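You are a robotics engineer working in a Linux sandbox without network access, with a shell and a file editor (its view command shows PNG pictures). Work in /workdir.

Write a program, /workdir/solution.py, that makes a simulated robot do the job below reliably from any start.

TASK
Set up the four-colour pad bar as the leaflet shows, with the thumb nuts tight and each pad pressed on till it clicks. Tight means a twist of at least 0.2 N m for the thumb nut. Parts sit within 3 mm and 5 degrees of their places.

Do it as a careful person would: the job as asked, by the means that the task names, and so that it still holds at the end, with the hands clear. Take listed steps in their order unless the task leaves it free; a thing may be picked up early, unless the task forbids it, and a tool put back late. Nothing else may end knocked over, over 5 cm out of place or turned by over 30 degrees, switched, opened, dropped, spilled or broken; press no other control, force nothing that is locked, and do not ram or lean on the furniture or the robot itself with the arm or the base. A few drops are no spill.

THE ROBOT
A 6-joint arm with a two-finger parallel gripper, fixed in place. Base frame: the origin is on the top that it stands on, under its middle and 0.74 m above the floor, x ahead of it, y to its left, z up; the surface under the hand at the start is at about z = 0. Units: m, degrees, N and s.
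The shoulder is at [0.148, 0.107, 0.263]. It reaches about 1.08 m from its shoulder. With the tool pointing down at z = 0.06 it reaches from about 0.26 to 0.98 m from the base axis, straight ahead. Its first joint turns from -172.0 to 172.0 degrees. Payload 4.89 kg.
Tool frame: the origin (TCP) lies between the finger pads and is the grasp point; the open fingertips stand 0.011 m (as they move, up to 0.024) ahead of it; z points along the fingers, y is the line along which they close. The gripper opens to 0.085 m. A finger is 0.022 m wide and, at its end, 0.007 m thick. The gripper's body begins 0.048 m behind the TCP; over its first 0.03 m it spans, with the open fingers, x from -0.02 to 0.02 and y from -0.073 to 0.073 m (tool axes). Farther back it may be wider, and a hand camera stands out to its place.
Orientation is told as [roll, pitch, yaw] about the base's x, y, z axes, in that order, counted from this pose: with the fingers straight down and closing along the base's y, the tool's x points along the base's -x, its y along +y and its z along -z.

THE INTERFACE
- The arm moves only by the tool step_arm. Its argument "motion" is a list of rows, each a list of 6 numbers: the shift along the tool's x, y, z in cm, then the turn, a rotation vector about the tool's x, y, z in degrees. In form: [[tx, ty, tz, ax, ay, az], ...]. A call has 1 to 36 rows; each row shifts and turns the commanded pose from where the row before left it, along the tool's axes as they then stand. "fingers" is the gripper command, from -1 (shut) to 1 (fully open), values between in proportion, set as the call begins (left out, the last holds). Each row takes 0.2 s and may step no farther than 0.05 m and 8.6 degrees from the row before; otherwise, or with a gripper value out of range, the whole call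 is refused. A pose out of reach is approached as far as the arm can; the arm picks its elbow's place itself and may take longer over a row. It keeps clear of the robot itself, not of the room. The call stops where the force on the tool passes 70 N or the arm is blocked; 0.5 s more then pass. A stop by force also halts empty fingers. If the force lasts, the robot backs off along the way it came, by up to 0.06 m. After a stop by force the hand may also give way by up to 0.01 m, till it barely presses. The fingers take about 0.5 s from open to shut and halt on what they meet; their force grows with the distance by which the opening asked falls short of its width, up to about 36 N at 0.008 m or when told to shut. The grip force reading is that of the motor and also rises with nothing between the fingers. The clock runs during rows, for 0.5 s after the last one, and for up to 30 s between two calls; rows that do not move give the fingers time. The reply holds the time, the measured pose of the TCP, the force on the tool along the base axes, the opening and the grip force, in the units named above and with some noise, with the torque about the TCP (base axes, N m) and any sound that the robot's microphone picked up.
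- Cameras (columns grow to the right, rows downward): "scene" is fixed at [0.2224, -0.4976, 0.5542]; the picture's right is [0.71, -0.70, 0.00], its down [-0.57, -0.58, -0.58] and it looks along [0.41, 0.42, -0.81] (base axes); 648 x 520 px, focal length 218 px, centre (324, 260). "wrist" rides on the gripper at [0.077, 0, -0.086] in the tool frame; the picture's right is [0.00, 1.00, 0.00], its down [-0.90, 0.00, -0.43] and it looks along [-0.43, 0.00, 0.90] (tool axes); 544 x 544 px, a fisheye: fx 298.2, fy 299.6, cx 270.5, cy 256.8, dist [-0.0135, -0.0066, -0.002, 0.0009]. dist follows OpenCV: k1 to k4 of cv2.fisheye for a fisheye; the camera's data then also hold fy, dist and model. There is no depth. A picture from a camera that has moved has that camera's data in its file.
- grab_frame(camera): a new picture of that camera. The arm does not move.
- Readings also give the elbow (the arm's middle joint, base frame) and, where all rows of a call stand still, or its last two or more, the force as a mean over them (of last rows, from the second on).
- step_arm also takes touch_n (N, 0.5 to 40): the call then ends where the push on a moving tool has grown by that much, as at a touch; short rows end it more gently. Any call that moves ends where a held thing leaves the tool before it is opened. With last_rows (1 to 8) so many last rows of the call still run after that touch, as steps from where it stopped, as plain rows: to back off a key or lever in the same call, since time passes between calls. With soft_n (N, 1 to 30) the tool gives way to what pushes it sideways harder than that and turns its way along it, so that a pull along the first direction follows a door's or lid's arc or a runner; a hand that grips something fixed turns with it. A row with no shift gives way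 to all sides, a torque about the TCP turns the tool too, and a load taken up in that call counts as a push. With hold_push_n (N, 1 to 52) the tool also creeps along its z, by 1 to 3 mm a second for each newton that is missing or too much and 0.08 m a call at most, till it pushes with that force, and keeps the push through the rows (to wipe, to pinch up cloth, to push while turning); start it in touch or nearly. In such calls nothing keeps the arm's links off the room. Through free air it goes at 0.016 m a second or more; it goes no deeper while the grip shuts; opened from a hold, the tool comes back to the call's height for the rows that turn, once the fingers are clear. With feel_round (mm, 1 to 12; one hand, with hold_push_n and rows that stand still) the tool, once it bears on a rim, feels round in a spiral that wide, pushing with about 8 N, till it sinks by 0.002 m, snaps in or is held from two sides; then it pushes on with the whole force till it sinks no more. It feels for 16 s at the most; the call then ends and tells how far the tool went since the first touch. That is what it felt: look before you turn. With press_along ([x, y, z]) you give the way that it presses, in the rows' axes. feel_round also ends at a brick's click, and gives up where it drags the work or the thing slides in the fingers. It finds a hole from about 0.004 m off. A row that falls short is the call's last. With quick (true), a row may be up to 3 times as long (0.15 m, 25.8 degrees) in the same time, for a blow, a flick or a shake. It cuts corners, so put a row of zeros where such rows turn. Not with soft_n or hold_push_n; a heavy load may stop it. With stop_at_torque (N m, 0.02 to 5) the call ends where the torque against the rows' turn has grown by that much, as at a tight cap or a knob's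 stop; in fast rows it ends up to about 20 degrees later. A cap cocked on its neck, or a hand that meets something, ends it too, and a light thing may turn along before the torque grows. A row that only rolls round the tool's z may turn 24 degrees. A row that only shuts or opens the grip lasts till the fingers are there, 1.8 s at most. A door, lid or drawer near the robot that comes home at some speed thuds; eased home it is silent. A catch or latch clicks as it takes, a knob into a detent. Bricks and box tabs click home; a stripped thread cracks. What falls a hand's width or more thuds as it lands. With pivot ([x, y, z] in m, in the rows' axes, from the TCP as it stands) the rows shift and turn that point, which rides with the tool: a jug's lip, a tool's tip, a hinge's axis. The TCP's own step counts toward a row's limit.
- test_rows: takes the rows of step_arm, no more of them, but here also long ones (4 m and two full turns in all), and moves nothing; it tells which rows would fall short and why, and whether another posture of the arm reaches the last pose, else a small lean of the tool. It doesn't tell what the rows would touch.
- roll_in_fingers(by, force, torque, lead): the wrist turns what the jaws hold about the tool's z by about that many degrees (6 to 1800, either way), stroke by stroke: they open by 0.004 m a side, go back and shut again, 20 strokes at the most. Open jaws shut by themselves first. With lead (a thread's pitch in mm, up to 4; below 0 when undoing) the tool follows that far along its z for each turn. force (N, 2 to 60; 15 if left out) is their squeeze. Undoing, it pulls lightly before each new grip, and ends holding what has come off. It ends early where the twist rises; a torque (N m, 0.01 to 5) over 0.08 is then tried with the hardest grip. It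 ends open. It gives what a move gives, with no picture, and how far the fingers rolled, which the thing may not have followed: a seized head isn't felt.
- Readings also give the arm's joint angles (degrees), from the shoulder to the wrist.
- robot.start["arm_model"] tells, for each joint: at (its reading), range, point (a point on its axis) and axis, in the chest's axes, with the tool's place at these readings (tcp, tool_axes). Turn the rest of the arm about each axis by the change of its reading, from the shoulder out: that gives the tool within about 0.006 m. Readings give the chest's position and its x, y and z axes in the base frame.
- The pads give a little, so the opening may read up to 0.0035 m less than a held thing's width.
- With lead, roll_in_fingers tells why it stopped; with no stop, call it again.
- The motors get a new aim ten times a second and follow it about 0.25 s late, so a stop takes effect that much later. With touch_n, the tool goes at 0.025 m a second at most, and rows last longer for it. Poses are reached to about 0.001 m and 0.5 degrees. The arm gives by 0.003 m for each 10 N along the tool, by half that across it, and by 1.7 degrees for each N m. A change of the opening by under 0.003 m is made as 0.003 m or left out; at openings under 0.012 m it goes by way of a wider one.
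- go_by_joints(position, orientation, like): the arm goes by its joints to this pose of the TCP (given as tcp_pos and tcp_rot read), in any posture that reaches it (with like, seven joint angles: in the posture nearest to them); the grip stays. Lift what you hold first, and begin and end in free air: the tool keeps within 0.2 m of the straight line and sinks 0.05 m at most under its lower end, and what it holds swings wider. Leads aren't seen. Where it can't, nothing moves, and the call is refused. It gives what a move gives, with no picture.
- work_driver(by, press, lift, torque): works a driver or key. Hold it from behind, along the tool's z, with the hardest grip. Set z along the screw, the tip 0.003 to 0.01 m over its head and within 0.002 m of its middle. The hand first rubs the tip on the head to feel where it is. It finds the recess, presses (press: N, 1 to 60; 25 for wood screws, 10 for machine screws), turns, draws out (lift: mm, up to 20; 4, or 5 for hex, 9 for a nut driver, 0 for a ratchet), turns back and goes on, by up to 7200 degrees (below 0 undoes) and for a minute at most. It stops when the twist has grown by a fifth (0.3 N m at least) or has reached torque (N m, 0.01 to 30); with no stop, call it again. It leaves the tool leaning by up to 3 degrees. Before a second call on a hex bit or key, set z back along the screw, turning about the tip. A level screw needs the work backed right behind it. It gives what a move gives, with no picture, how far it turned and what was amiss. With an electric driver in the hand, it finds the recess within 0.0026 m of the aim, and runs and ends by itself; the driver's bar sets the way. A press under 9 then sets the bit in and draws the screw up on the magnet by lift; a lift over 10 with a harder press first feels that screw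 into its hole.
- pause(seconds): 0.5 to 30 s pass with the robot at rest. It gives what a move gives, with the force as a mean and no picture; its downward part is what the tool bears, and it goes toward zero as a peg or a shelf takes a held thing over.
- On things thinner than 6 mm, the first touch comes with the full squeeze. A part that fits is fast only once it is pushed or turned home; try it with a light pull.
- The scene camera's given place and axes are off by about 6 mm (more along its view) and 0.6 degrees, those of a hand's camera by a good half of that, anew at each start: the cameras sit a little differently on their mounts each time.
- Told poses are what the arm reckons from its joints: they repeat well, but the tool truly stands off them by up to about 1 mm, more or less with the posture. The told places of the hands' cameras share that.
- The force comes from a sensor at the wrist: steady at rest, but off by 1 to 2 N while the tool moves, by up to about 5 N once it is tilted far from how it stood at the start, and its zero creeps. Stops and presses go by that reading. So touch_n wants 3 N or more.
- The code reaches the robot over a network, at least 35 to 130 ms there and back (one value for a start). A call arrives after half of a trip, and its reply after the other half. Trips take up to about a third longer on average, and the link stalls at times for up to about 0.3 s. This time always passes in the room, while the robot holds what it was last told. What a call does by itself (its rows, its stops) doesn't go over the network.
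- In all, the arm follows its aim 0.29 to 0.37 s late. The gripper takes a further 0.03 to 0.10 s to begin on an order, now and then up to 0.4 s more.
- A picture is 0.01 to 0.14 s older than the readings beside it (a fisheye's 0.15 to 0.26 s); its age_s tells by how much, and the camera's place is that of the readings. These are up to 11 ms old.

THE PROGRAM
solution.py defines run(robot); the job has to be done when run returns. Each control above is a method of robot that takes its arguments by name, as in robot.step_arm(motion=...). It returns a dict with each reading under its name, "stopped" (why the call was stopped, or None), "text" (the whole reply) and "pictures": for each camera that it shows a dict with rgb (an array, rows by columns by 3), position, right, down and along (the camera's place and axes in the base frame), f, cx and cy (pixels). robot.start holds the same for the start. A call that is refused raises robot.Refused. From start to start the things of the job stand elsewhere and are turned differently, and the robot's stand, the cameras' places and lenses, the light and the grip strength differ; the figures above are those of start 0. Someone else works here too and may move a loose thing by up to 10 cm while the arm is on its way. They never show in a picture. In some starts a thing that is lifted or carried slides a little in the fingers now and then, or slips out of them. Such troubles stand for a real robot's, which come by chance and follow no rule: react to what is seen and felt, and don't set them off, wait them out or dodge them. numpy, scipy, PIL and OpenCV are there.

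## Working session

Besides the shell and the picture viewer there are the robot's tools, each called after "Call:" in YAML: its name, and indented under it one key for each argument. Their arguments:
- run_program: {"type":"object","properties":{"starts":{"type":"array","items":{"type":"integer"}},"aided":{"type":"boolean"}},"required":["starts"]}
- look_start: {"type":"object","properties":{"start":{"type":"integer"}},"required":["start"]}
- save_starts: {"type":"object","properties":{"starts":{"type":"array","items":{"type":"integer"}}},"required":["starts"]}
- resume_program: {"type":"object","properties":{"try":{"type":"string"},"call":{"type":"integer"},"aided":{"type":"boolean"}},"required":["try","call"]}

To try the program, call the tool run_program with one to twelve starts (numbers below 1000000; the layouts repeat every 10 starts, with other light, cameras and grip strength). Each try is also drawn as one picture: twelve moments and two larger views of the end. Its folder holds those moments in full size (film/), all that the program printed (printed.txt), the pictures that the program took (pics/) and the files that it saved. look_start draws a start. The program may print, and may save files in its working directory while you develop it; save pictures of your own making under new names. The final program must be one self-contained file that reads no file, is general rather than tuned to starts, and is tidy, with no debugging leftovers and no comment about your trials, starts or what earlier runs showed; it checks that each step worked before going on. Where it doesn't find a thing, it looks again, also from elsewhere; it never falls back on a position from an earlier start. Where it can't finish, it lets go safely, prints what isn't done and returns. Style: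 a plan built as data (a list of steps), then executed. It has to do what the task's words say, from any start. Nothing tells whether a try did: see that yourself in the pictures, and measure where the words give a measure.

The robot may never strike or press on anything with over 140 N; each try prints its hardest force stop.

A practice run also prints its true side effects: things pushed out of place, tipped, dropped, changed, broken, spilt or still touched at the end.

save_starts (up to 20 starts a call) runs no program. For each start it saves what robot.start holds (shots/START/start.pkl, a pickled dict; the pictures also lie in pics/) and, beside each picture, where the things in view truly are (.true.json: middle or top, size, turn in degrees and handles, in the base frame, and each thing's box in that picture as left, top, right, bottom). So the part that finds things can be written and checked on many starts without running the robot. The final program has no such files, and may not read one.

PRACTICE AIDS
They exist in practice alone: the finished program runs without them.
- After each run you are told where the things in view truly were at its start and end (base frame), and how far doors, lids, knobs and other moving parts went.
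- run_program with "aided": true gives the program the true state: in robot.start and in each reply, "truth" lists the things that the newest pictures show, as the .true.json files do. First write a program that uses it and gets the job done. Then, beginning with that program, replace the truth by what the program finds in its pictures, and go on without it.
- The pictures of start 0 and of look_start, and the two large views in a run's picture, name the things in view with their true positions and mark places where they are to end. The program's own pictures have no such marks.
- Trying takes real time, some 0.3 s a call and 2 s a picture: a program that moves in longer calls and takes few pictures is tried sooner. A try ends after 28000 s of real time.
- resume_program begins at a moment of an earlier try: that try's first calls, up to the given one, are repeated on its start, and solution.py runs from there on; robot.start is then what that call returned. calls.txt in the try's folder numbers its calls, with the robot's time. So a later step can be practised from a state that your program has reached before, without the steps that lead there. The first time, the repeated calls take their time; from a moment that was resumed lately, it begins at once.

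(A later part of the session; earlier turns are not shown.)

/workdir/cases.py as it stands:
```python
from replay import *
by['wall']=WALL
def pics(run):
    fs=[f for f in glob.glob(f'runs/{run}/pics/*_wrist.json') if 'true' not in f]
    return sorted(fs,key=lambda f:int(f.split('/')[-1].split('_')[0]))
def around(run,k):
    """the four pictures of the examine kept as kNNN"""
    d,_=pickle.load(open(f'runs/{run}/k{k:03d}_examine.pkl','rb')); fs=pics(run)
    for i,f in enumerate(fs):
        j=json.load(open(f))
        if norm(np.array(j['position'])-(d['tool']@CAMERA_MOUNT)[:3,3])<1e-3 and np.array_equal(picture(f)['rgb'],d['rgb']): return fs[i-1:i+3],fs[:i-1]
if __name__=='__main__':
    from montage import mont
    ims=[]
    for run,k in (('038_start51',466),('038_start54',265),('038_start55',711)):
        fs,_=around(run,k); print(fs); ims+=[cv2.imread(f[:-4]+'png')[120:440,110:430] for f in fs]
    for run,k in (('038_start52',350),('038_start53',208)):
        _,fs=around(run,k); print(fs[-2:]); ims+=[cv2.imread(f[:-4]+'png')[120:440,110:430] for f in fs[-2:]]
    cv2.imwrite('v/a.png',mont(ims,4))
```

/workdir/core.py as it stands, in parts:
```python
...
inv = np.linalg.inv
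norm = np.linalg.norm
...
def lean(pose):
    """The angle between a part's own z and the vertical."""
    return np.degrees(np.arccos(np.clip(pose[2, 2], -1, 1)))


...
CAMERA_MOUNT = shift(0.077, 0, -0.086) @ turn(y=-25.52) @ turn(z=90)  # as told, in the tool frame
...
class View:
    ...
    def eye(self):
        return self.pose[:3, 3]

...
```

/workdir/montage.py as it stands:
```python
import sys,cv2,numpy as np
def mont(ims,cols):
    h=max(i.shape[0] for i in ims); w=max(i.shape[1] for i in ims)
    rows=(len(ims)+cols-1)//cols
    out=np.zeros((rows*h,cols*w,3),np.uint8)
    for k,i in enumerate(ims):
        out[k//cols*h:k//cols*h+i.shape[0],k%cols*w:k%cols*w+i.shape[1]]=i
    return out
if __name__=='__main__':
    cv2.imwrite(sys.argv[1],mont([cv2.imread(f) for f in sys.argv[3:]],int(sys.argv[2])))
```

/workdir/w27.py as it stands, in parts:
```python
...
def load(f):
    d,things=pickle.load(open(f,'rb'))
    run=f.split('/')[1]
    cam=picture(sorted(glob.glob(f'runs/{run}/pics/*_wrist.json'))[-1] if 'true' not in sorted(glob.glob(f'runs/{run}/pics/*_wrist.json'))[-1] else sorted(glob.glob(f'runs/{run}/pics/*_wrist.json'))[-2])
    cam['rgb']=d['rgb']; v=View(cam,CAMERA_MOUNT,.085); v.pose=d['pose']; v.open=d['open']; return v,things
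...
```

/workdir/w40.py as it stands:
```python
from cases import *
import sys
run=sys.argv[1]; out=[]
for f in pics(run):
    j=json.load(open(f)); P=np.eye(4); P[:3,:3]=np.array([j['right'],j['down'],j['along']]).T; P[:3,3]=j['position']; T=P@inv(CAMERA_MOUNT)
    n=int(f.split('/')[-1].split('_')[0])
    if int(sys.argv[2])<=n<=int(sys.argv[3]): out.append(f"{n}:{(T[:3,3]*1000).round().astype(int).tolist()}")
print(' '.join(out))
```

View /workdir/v/a.png

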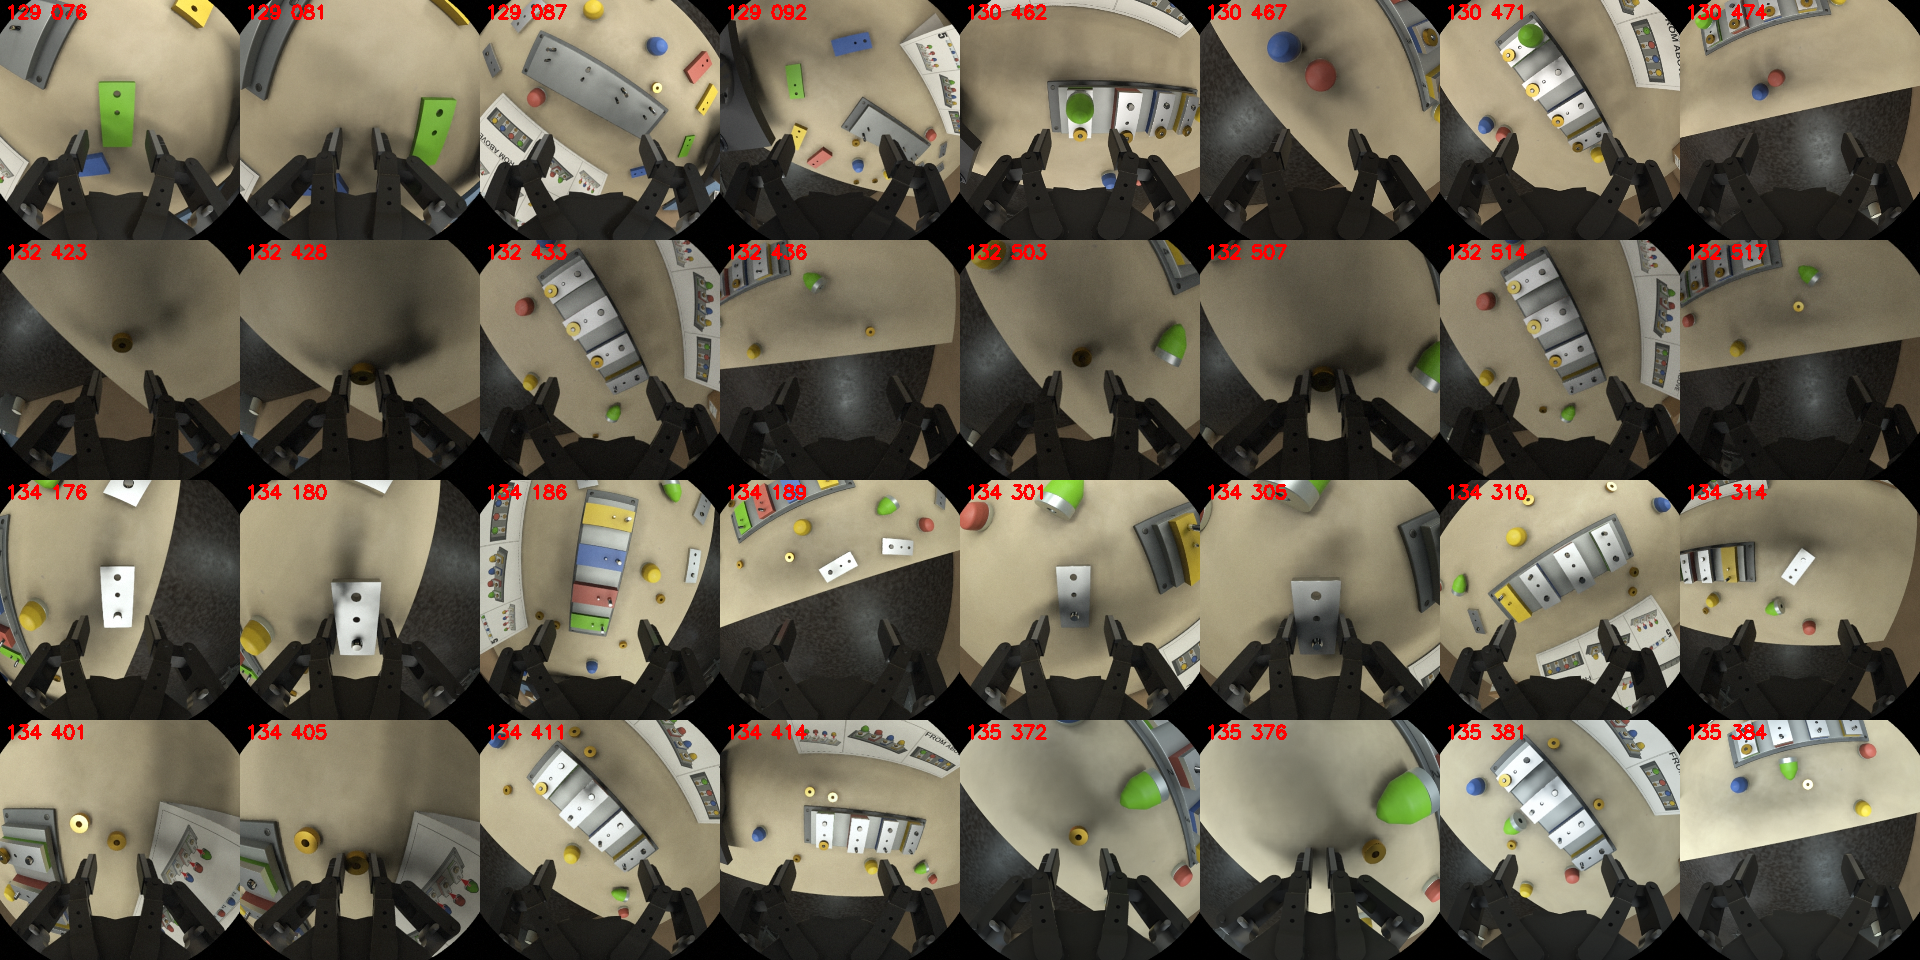

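View /workdir/v/b.png

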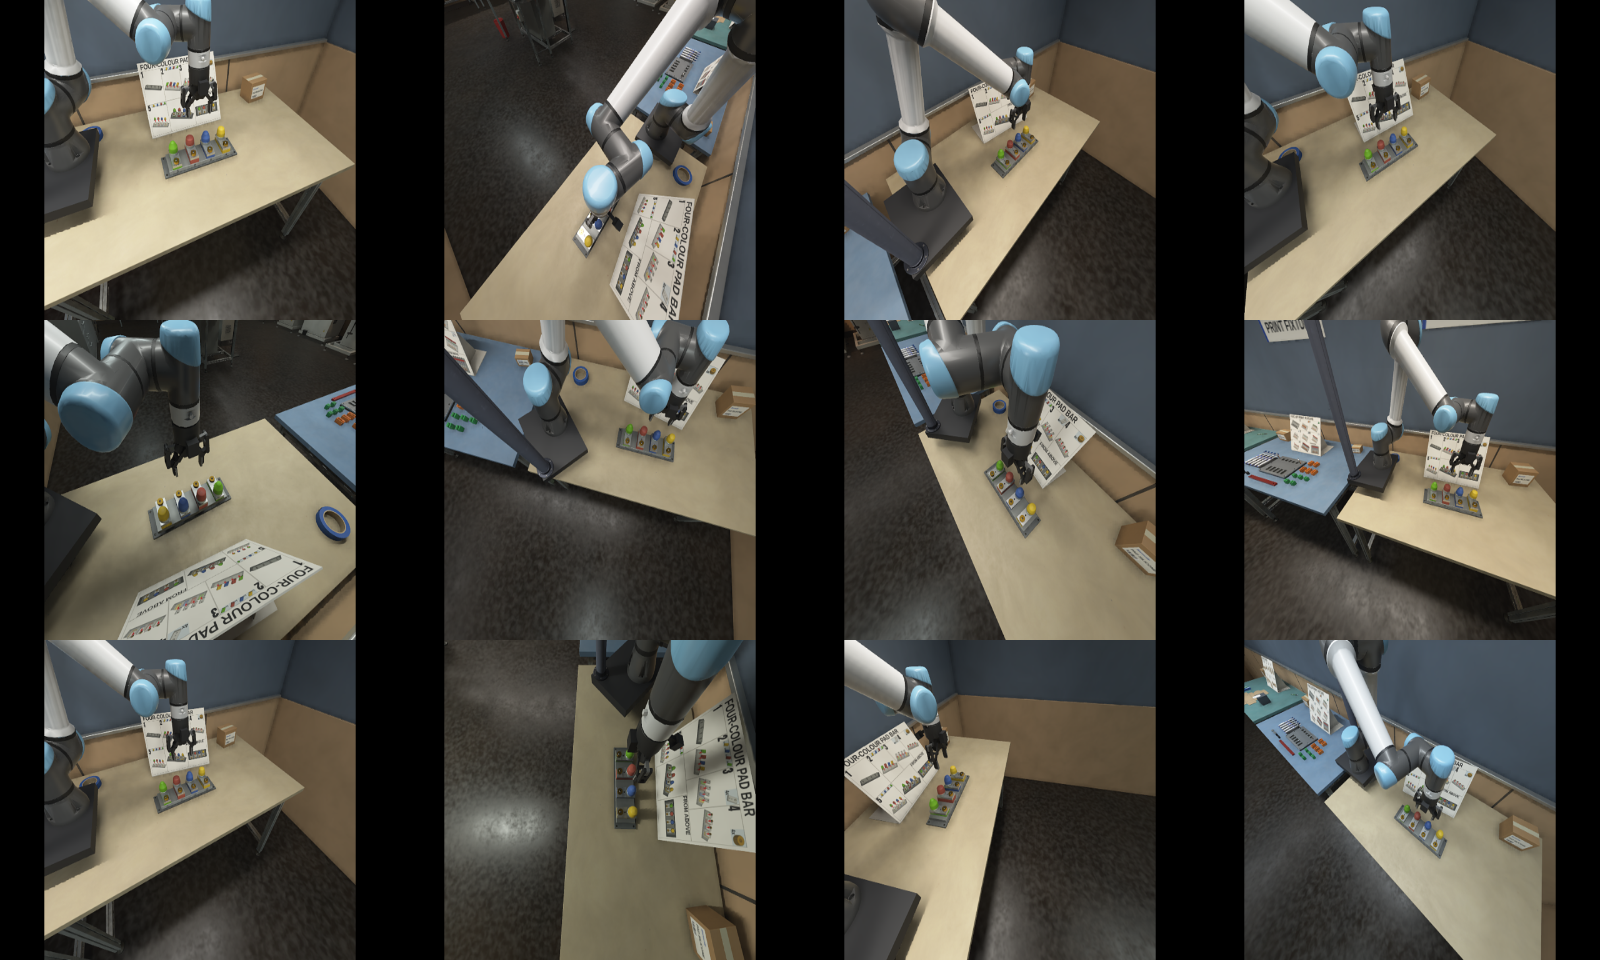

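```bash
cd /workdir && export OMP_NUM_THREADS=1 OPENBLAS_NUM_THREADS=1 && cat > w41.py <<'E'
from cases import *
import sys
for run in sorted(sum((glob.glob(f'runs/{p}_start*') for p in sys.argv[1:]),[])):
    run=run.split('/')[1]; fs=pics(run); Ts=[]
    for f in fs:
        j=json.load(open(f)); P=np.eye(4); P[:3,:3]=np.array([j['right'],j['down'],j['along']]).T; P[:3,3]=j['position']; Ts.append(P@inv(CAMERA_MOUNT))
    z=np.array([T[:3,3] for T in Ts]); out=[]; i=0
    while i<len(z):
        k=i
        while k+1<len(z) and norm(z[k+1,:2]-z[i,:2])<0.012 and z[k+1,2]>0.04: k+=1
        if k-i+1>=7: out.append((fs[i].split('/')[-1][:-11],k-i+1,(z[i+1]*1000).round().astype(int).tolist(),round(180-lean(Ts[i+1]))))
        i=k+1
    print(run,len(fs),out)
E
python w41.py 040 041 043
```

```text
040_start100 121 [('529', 8, [531, -490, 80], 0)]
040_start101 130 [('085', 7, [478, -96, 81], 0)]
040_start102 150 []
040_start103 118 []
040_start104 123 []
040_start105 118 []
040_start106 148 [('568', 7, [558, -69, 82], 0), ('603', 10, [640, -71, 76], 1)]
040_start107 131 []
040_start108 115 []
040_start109 132 []
040_start110 139 [('111', 7, [399, -393, 94], 0), ('581', 11, [531, -493, 80], 0)]
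040_start111 135 []
041_start112 161 [('497', 27, [476, -22, 71], 1), ('601', 8, [477, -23, 72], 1)]
041_start113 125 []
041_start114 117 []
041_start115 131 [('513', 8, [70, 560, 84], 1)]
041_start116 148 [('314', 12, [478, -126, 84], 1), ('372', 12, [560, -127, 97], 0), ('463', 7, [725, -127, 93], 0), ('518', 7, [478, -71, 72], 0), ('554', 7, [561, -71, 84], 1)]
041_start117 147 []
041_start118 127 []
041_start119 137 [('553', 8, [543, -364, 97], 1)]
041_start120 116 []
041_start121 123 [('496', 7, [641, -70, 74], 0), ('532', 7, [723, -70, 80], 1)]
041_start122 126 []
041_start123 126 [('887', 7, [287, -317, 71], 0)]
043_start124 118 []
043_start125 124 []
043_start126 130 []
043_start127 160 [('469', 27, [477, -71, 72], 1), ('573', 8, [477, -72, 71], 2)]
043_start128 126 [('436', 7, [421, -601, 70], 0), ('498', 7, [305, -486, 76], 1), ('534', 9, [247, -428, 80], 1)]
043_start129 125 []
043_start130 127 [('503', 7, [416, -374, 83], 1)]
043_start131 162 [('222', 7, [558, -95, 94], 0), ('311', 8, [476, -128, 85], 0), ('470', 27, [476, -73, 71], 4), ('602', 11, [559, -72, 86], 1)]
043_start132 158 []
043_start133 120 [('864', 7, [345, -375, 85], 1)]
043_start134 163 [('367', 7, [478, -127, 84], 1), ('645', 12, [642, -64, 98], 10), ('696', 7, [724, -71, 80], 1)]
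043_start135 159 [('416', 7, [128, 560, 97], 0), ('575', 9, [74, 478, 71], 3), ('643', 9, [72, 642, 77], 0)]
```

```bash
cd /workdir && export OMP_NUM_THREADS=1 OPENBLAS_NUM_THREADS=1 && python w40.py 041_start112 468 625; python w40.py 043_start127 440 600; python w40.py 043_start131 440 590; python - <<'E'
import cv2,glob
from montage import mont
ims=[]
for run,a in (('041_start112',497),('043_start127',469),('043_start131',470)):
    fs=sorted(glob.glob(f'runs/{run}/pics/*_wrist.png'),key=lambda f:int(f.split('/')[-1].split('_')[0]))
    i=[int(f.split('/')[-1].split('_')[0]) for f in fs].index(a)
    for k in (i-2,i-1,i,i+1,i+20):
        im=cv2.imread(fs[k])[140:500,92:452].copy(); cv2.putText(im,run[-3:]+' '+fs[k].split('/')[-1][:-10],(5,18),0,.6,(0,0,255),2); ims.append(im)
cv2.imwrite('v/a.png',mont(ims,5))
E
```

```text
469:[722, -77, 122] 473:[847, -140, 112] 477:[847, -141, 33] 489:[818, -191, 115] 493:[817, -191, 23] 497:[476, -22, 98] 500:[476, -22, 71] 503:[476, -22, 71] 506:[476, -22, 71] 510:[476, -22, 71] 513:[477, -22, 71] 516:[475, -23, 73] 519:[477, -24, 72] 522:[476, -21, 73] 525:[476, -22, 72] 528:[477, -21, 72] 531:[475, -21, 73] 534:[477, -21, 70] 538:[477, -19, 73] 542:[475, -21, 72] 545:[478, -21, 72] 548:[475, -19, 72] 551:[476, -23, 72] 554:[478, -21, 73] 557:[474, -21, 73] 560:[477, -23, 70] 563:[477, -20, 73] 566:[475, -24, 72] 569:[477, -23, 71] 572:[477, -22, 71] 575:[476, -22, 70] 579:[476, -22, 71] 589:[598, -46, 203] 593:[559, -184, 115] 597:[558, -185, 24] 601:[476, -22, 97] 605:[477, -23, 72] 608:[476, -23, 73] 611:[476, -23, 72] 614:[476, -24, 73] 617:[477, -22, 67] 621:[477, -22, 155]
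441:[723, -128, 122] 445:[567, 0, 112] 449:[567, -1, 33] 461:[597, -241, 115] 465:[596, -242, 24] 469:[477, -71, 98] 472:[477, -71, 72] 475:[477, -72, 71] 478:[477, -72, 68] 481:[477, -73, 72] 484:[477, -72, 68] 488:[476, -73, 73] 491:[477, -73, 73] 494:[477, -72, 68] 498:[476, -75, 73] 501:[477, -72, 72] 505:[476, -72, 73] 508:[478, -74, 73] 511:[477, -72, 73] 514:[475, -73, 73] 517:[477, -73, 72] 520:[476, -72, 72] 523:[477, -74, 73] 526:[479, -72, 74] 529:[475, -71, 74] 532:[478, -74, 73] 535:[477, -70, 74] 538:[475, -74, 73] 541:[477, -72, 68] 544:[477, -73, 71] 547:[476, -72, 72] 550:[477, -73, 71] 560:[600, -95, 203] 565:[400, -255, 115] 569:[400, -255, 23] 573:[477, -71, 98] 576:[477, -72, 71] 579:[477, -73, 72] 582:[476, -71, 72] 585:[476, -73, 72] 588:[477, -70, 66] 592:[477, -70, 155] 599:[477, -70, 155]
441:[722, -128, 122] 445:[732, -286, 113] 449:[733, -289, 34] 462:[738, -303, 115] 466:[738, -303, 24] 470:[476, -73, 98] 473:[476, -73, 71] 476:[476, -73, 68] 479:[476, -73, 67] 482:[477, -74, 68] 485:[477, -74, 67] 489:[476, -74, 69] 493:[477, -75, 72] 496:[476, -74, 72] 499:[475, -76, 73] 502:[477, -74, 71] 506:[475, -74, 74] 509:[476, -77, 73] 512:[476, -74, 72] 515:[475, -76, 74] 518:[477, -74, 72] 521:[476, -73, 74] 524:[476, -77, 73] 527:[477, -74, 73] 530:[475, -74, 74] 533:[477, -75, 73] 536:[475, -72, 74] 539:[474, -76, 74] 542:[476, -75, 68] 545:[476, -75, 67] 548:[476, -74, 67] 552:[476, -76, 68] 563:[599, -96, 203] 568:[478, -235, 115] 572:[478, -236, 23] 576:[476, -71, 98] 579:[476, -72, 67] 583:[476, -73, 155] 590:[476, -71, 155]
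```

View /workdir/v/a.png

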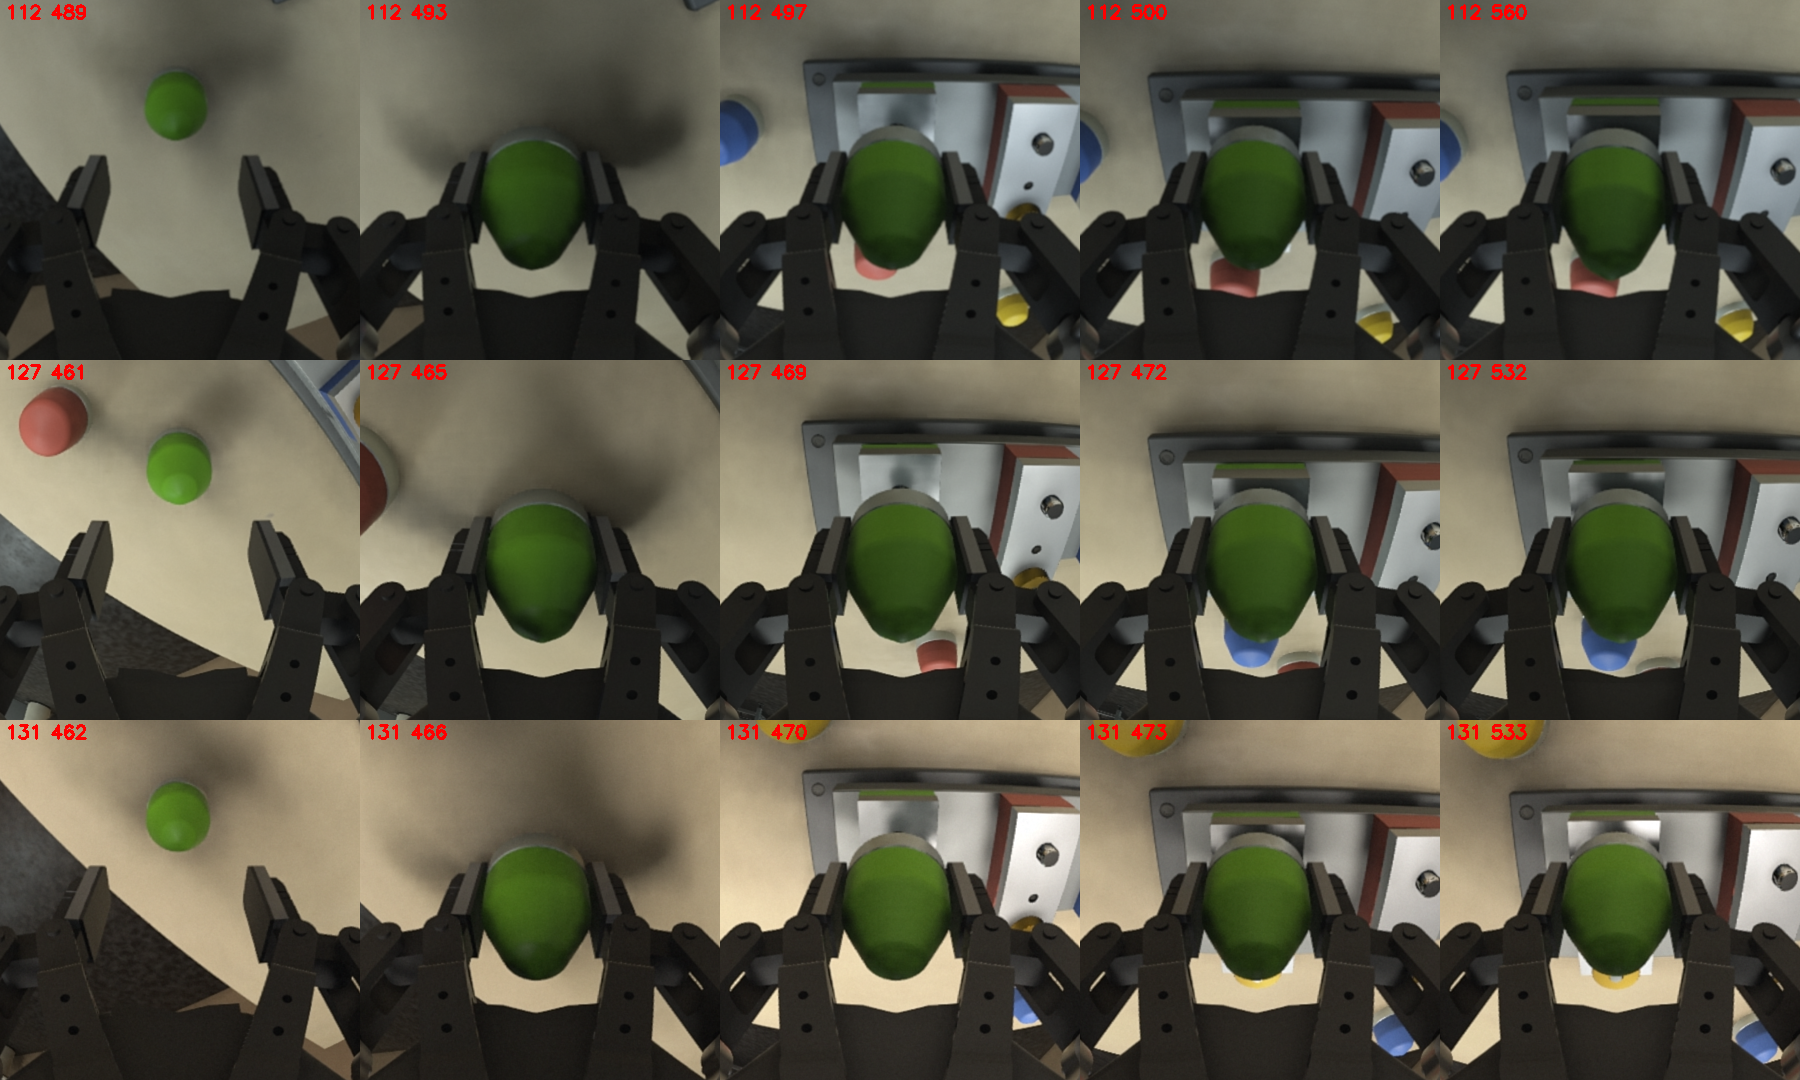

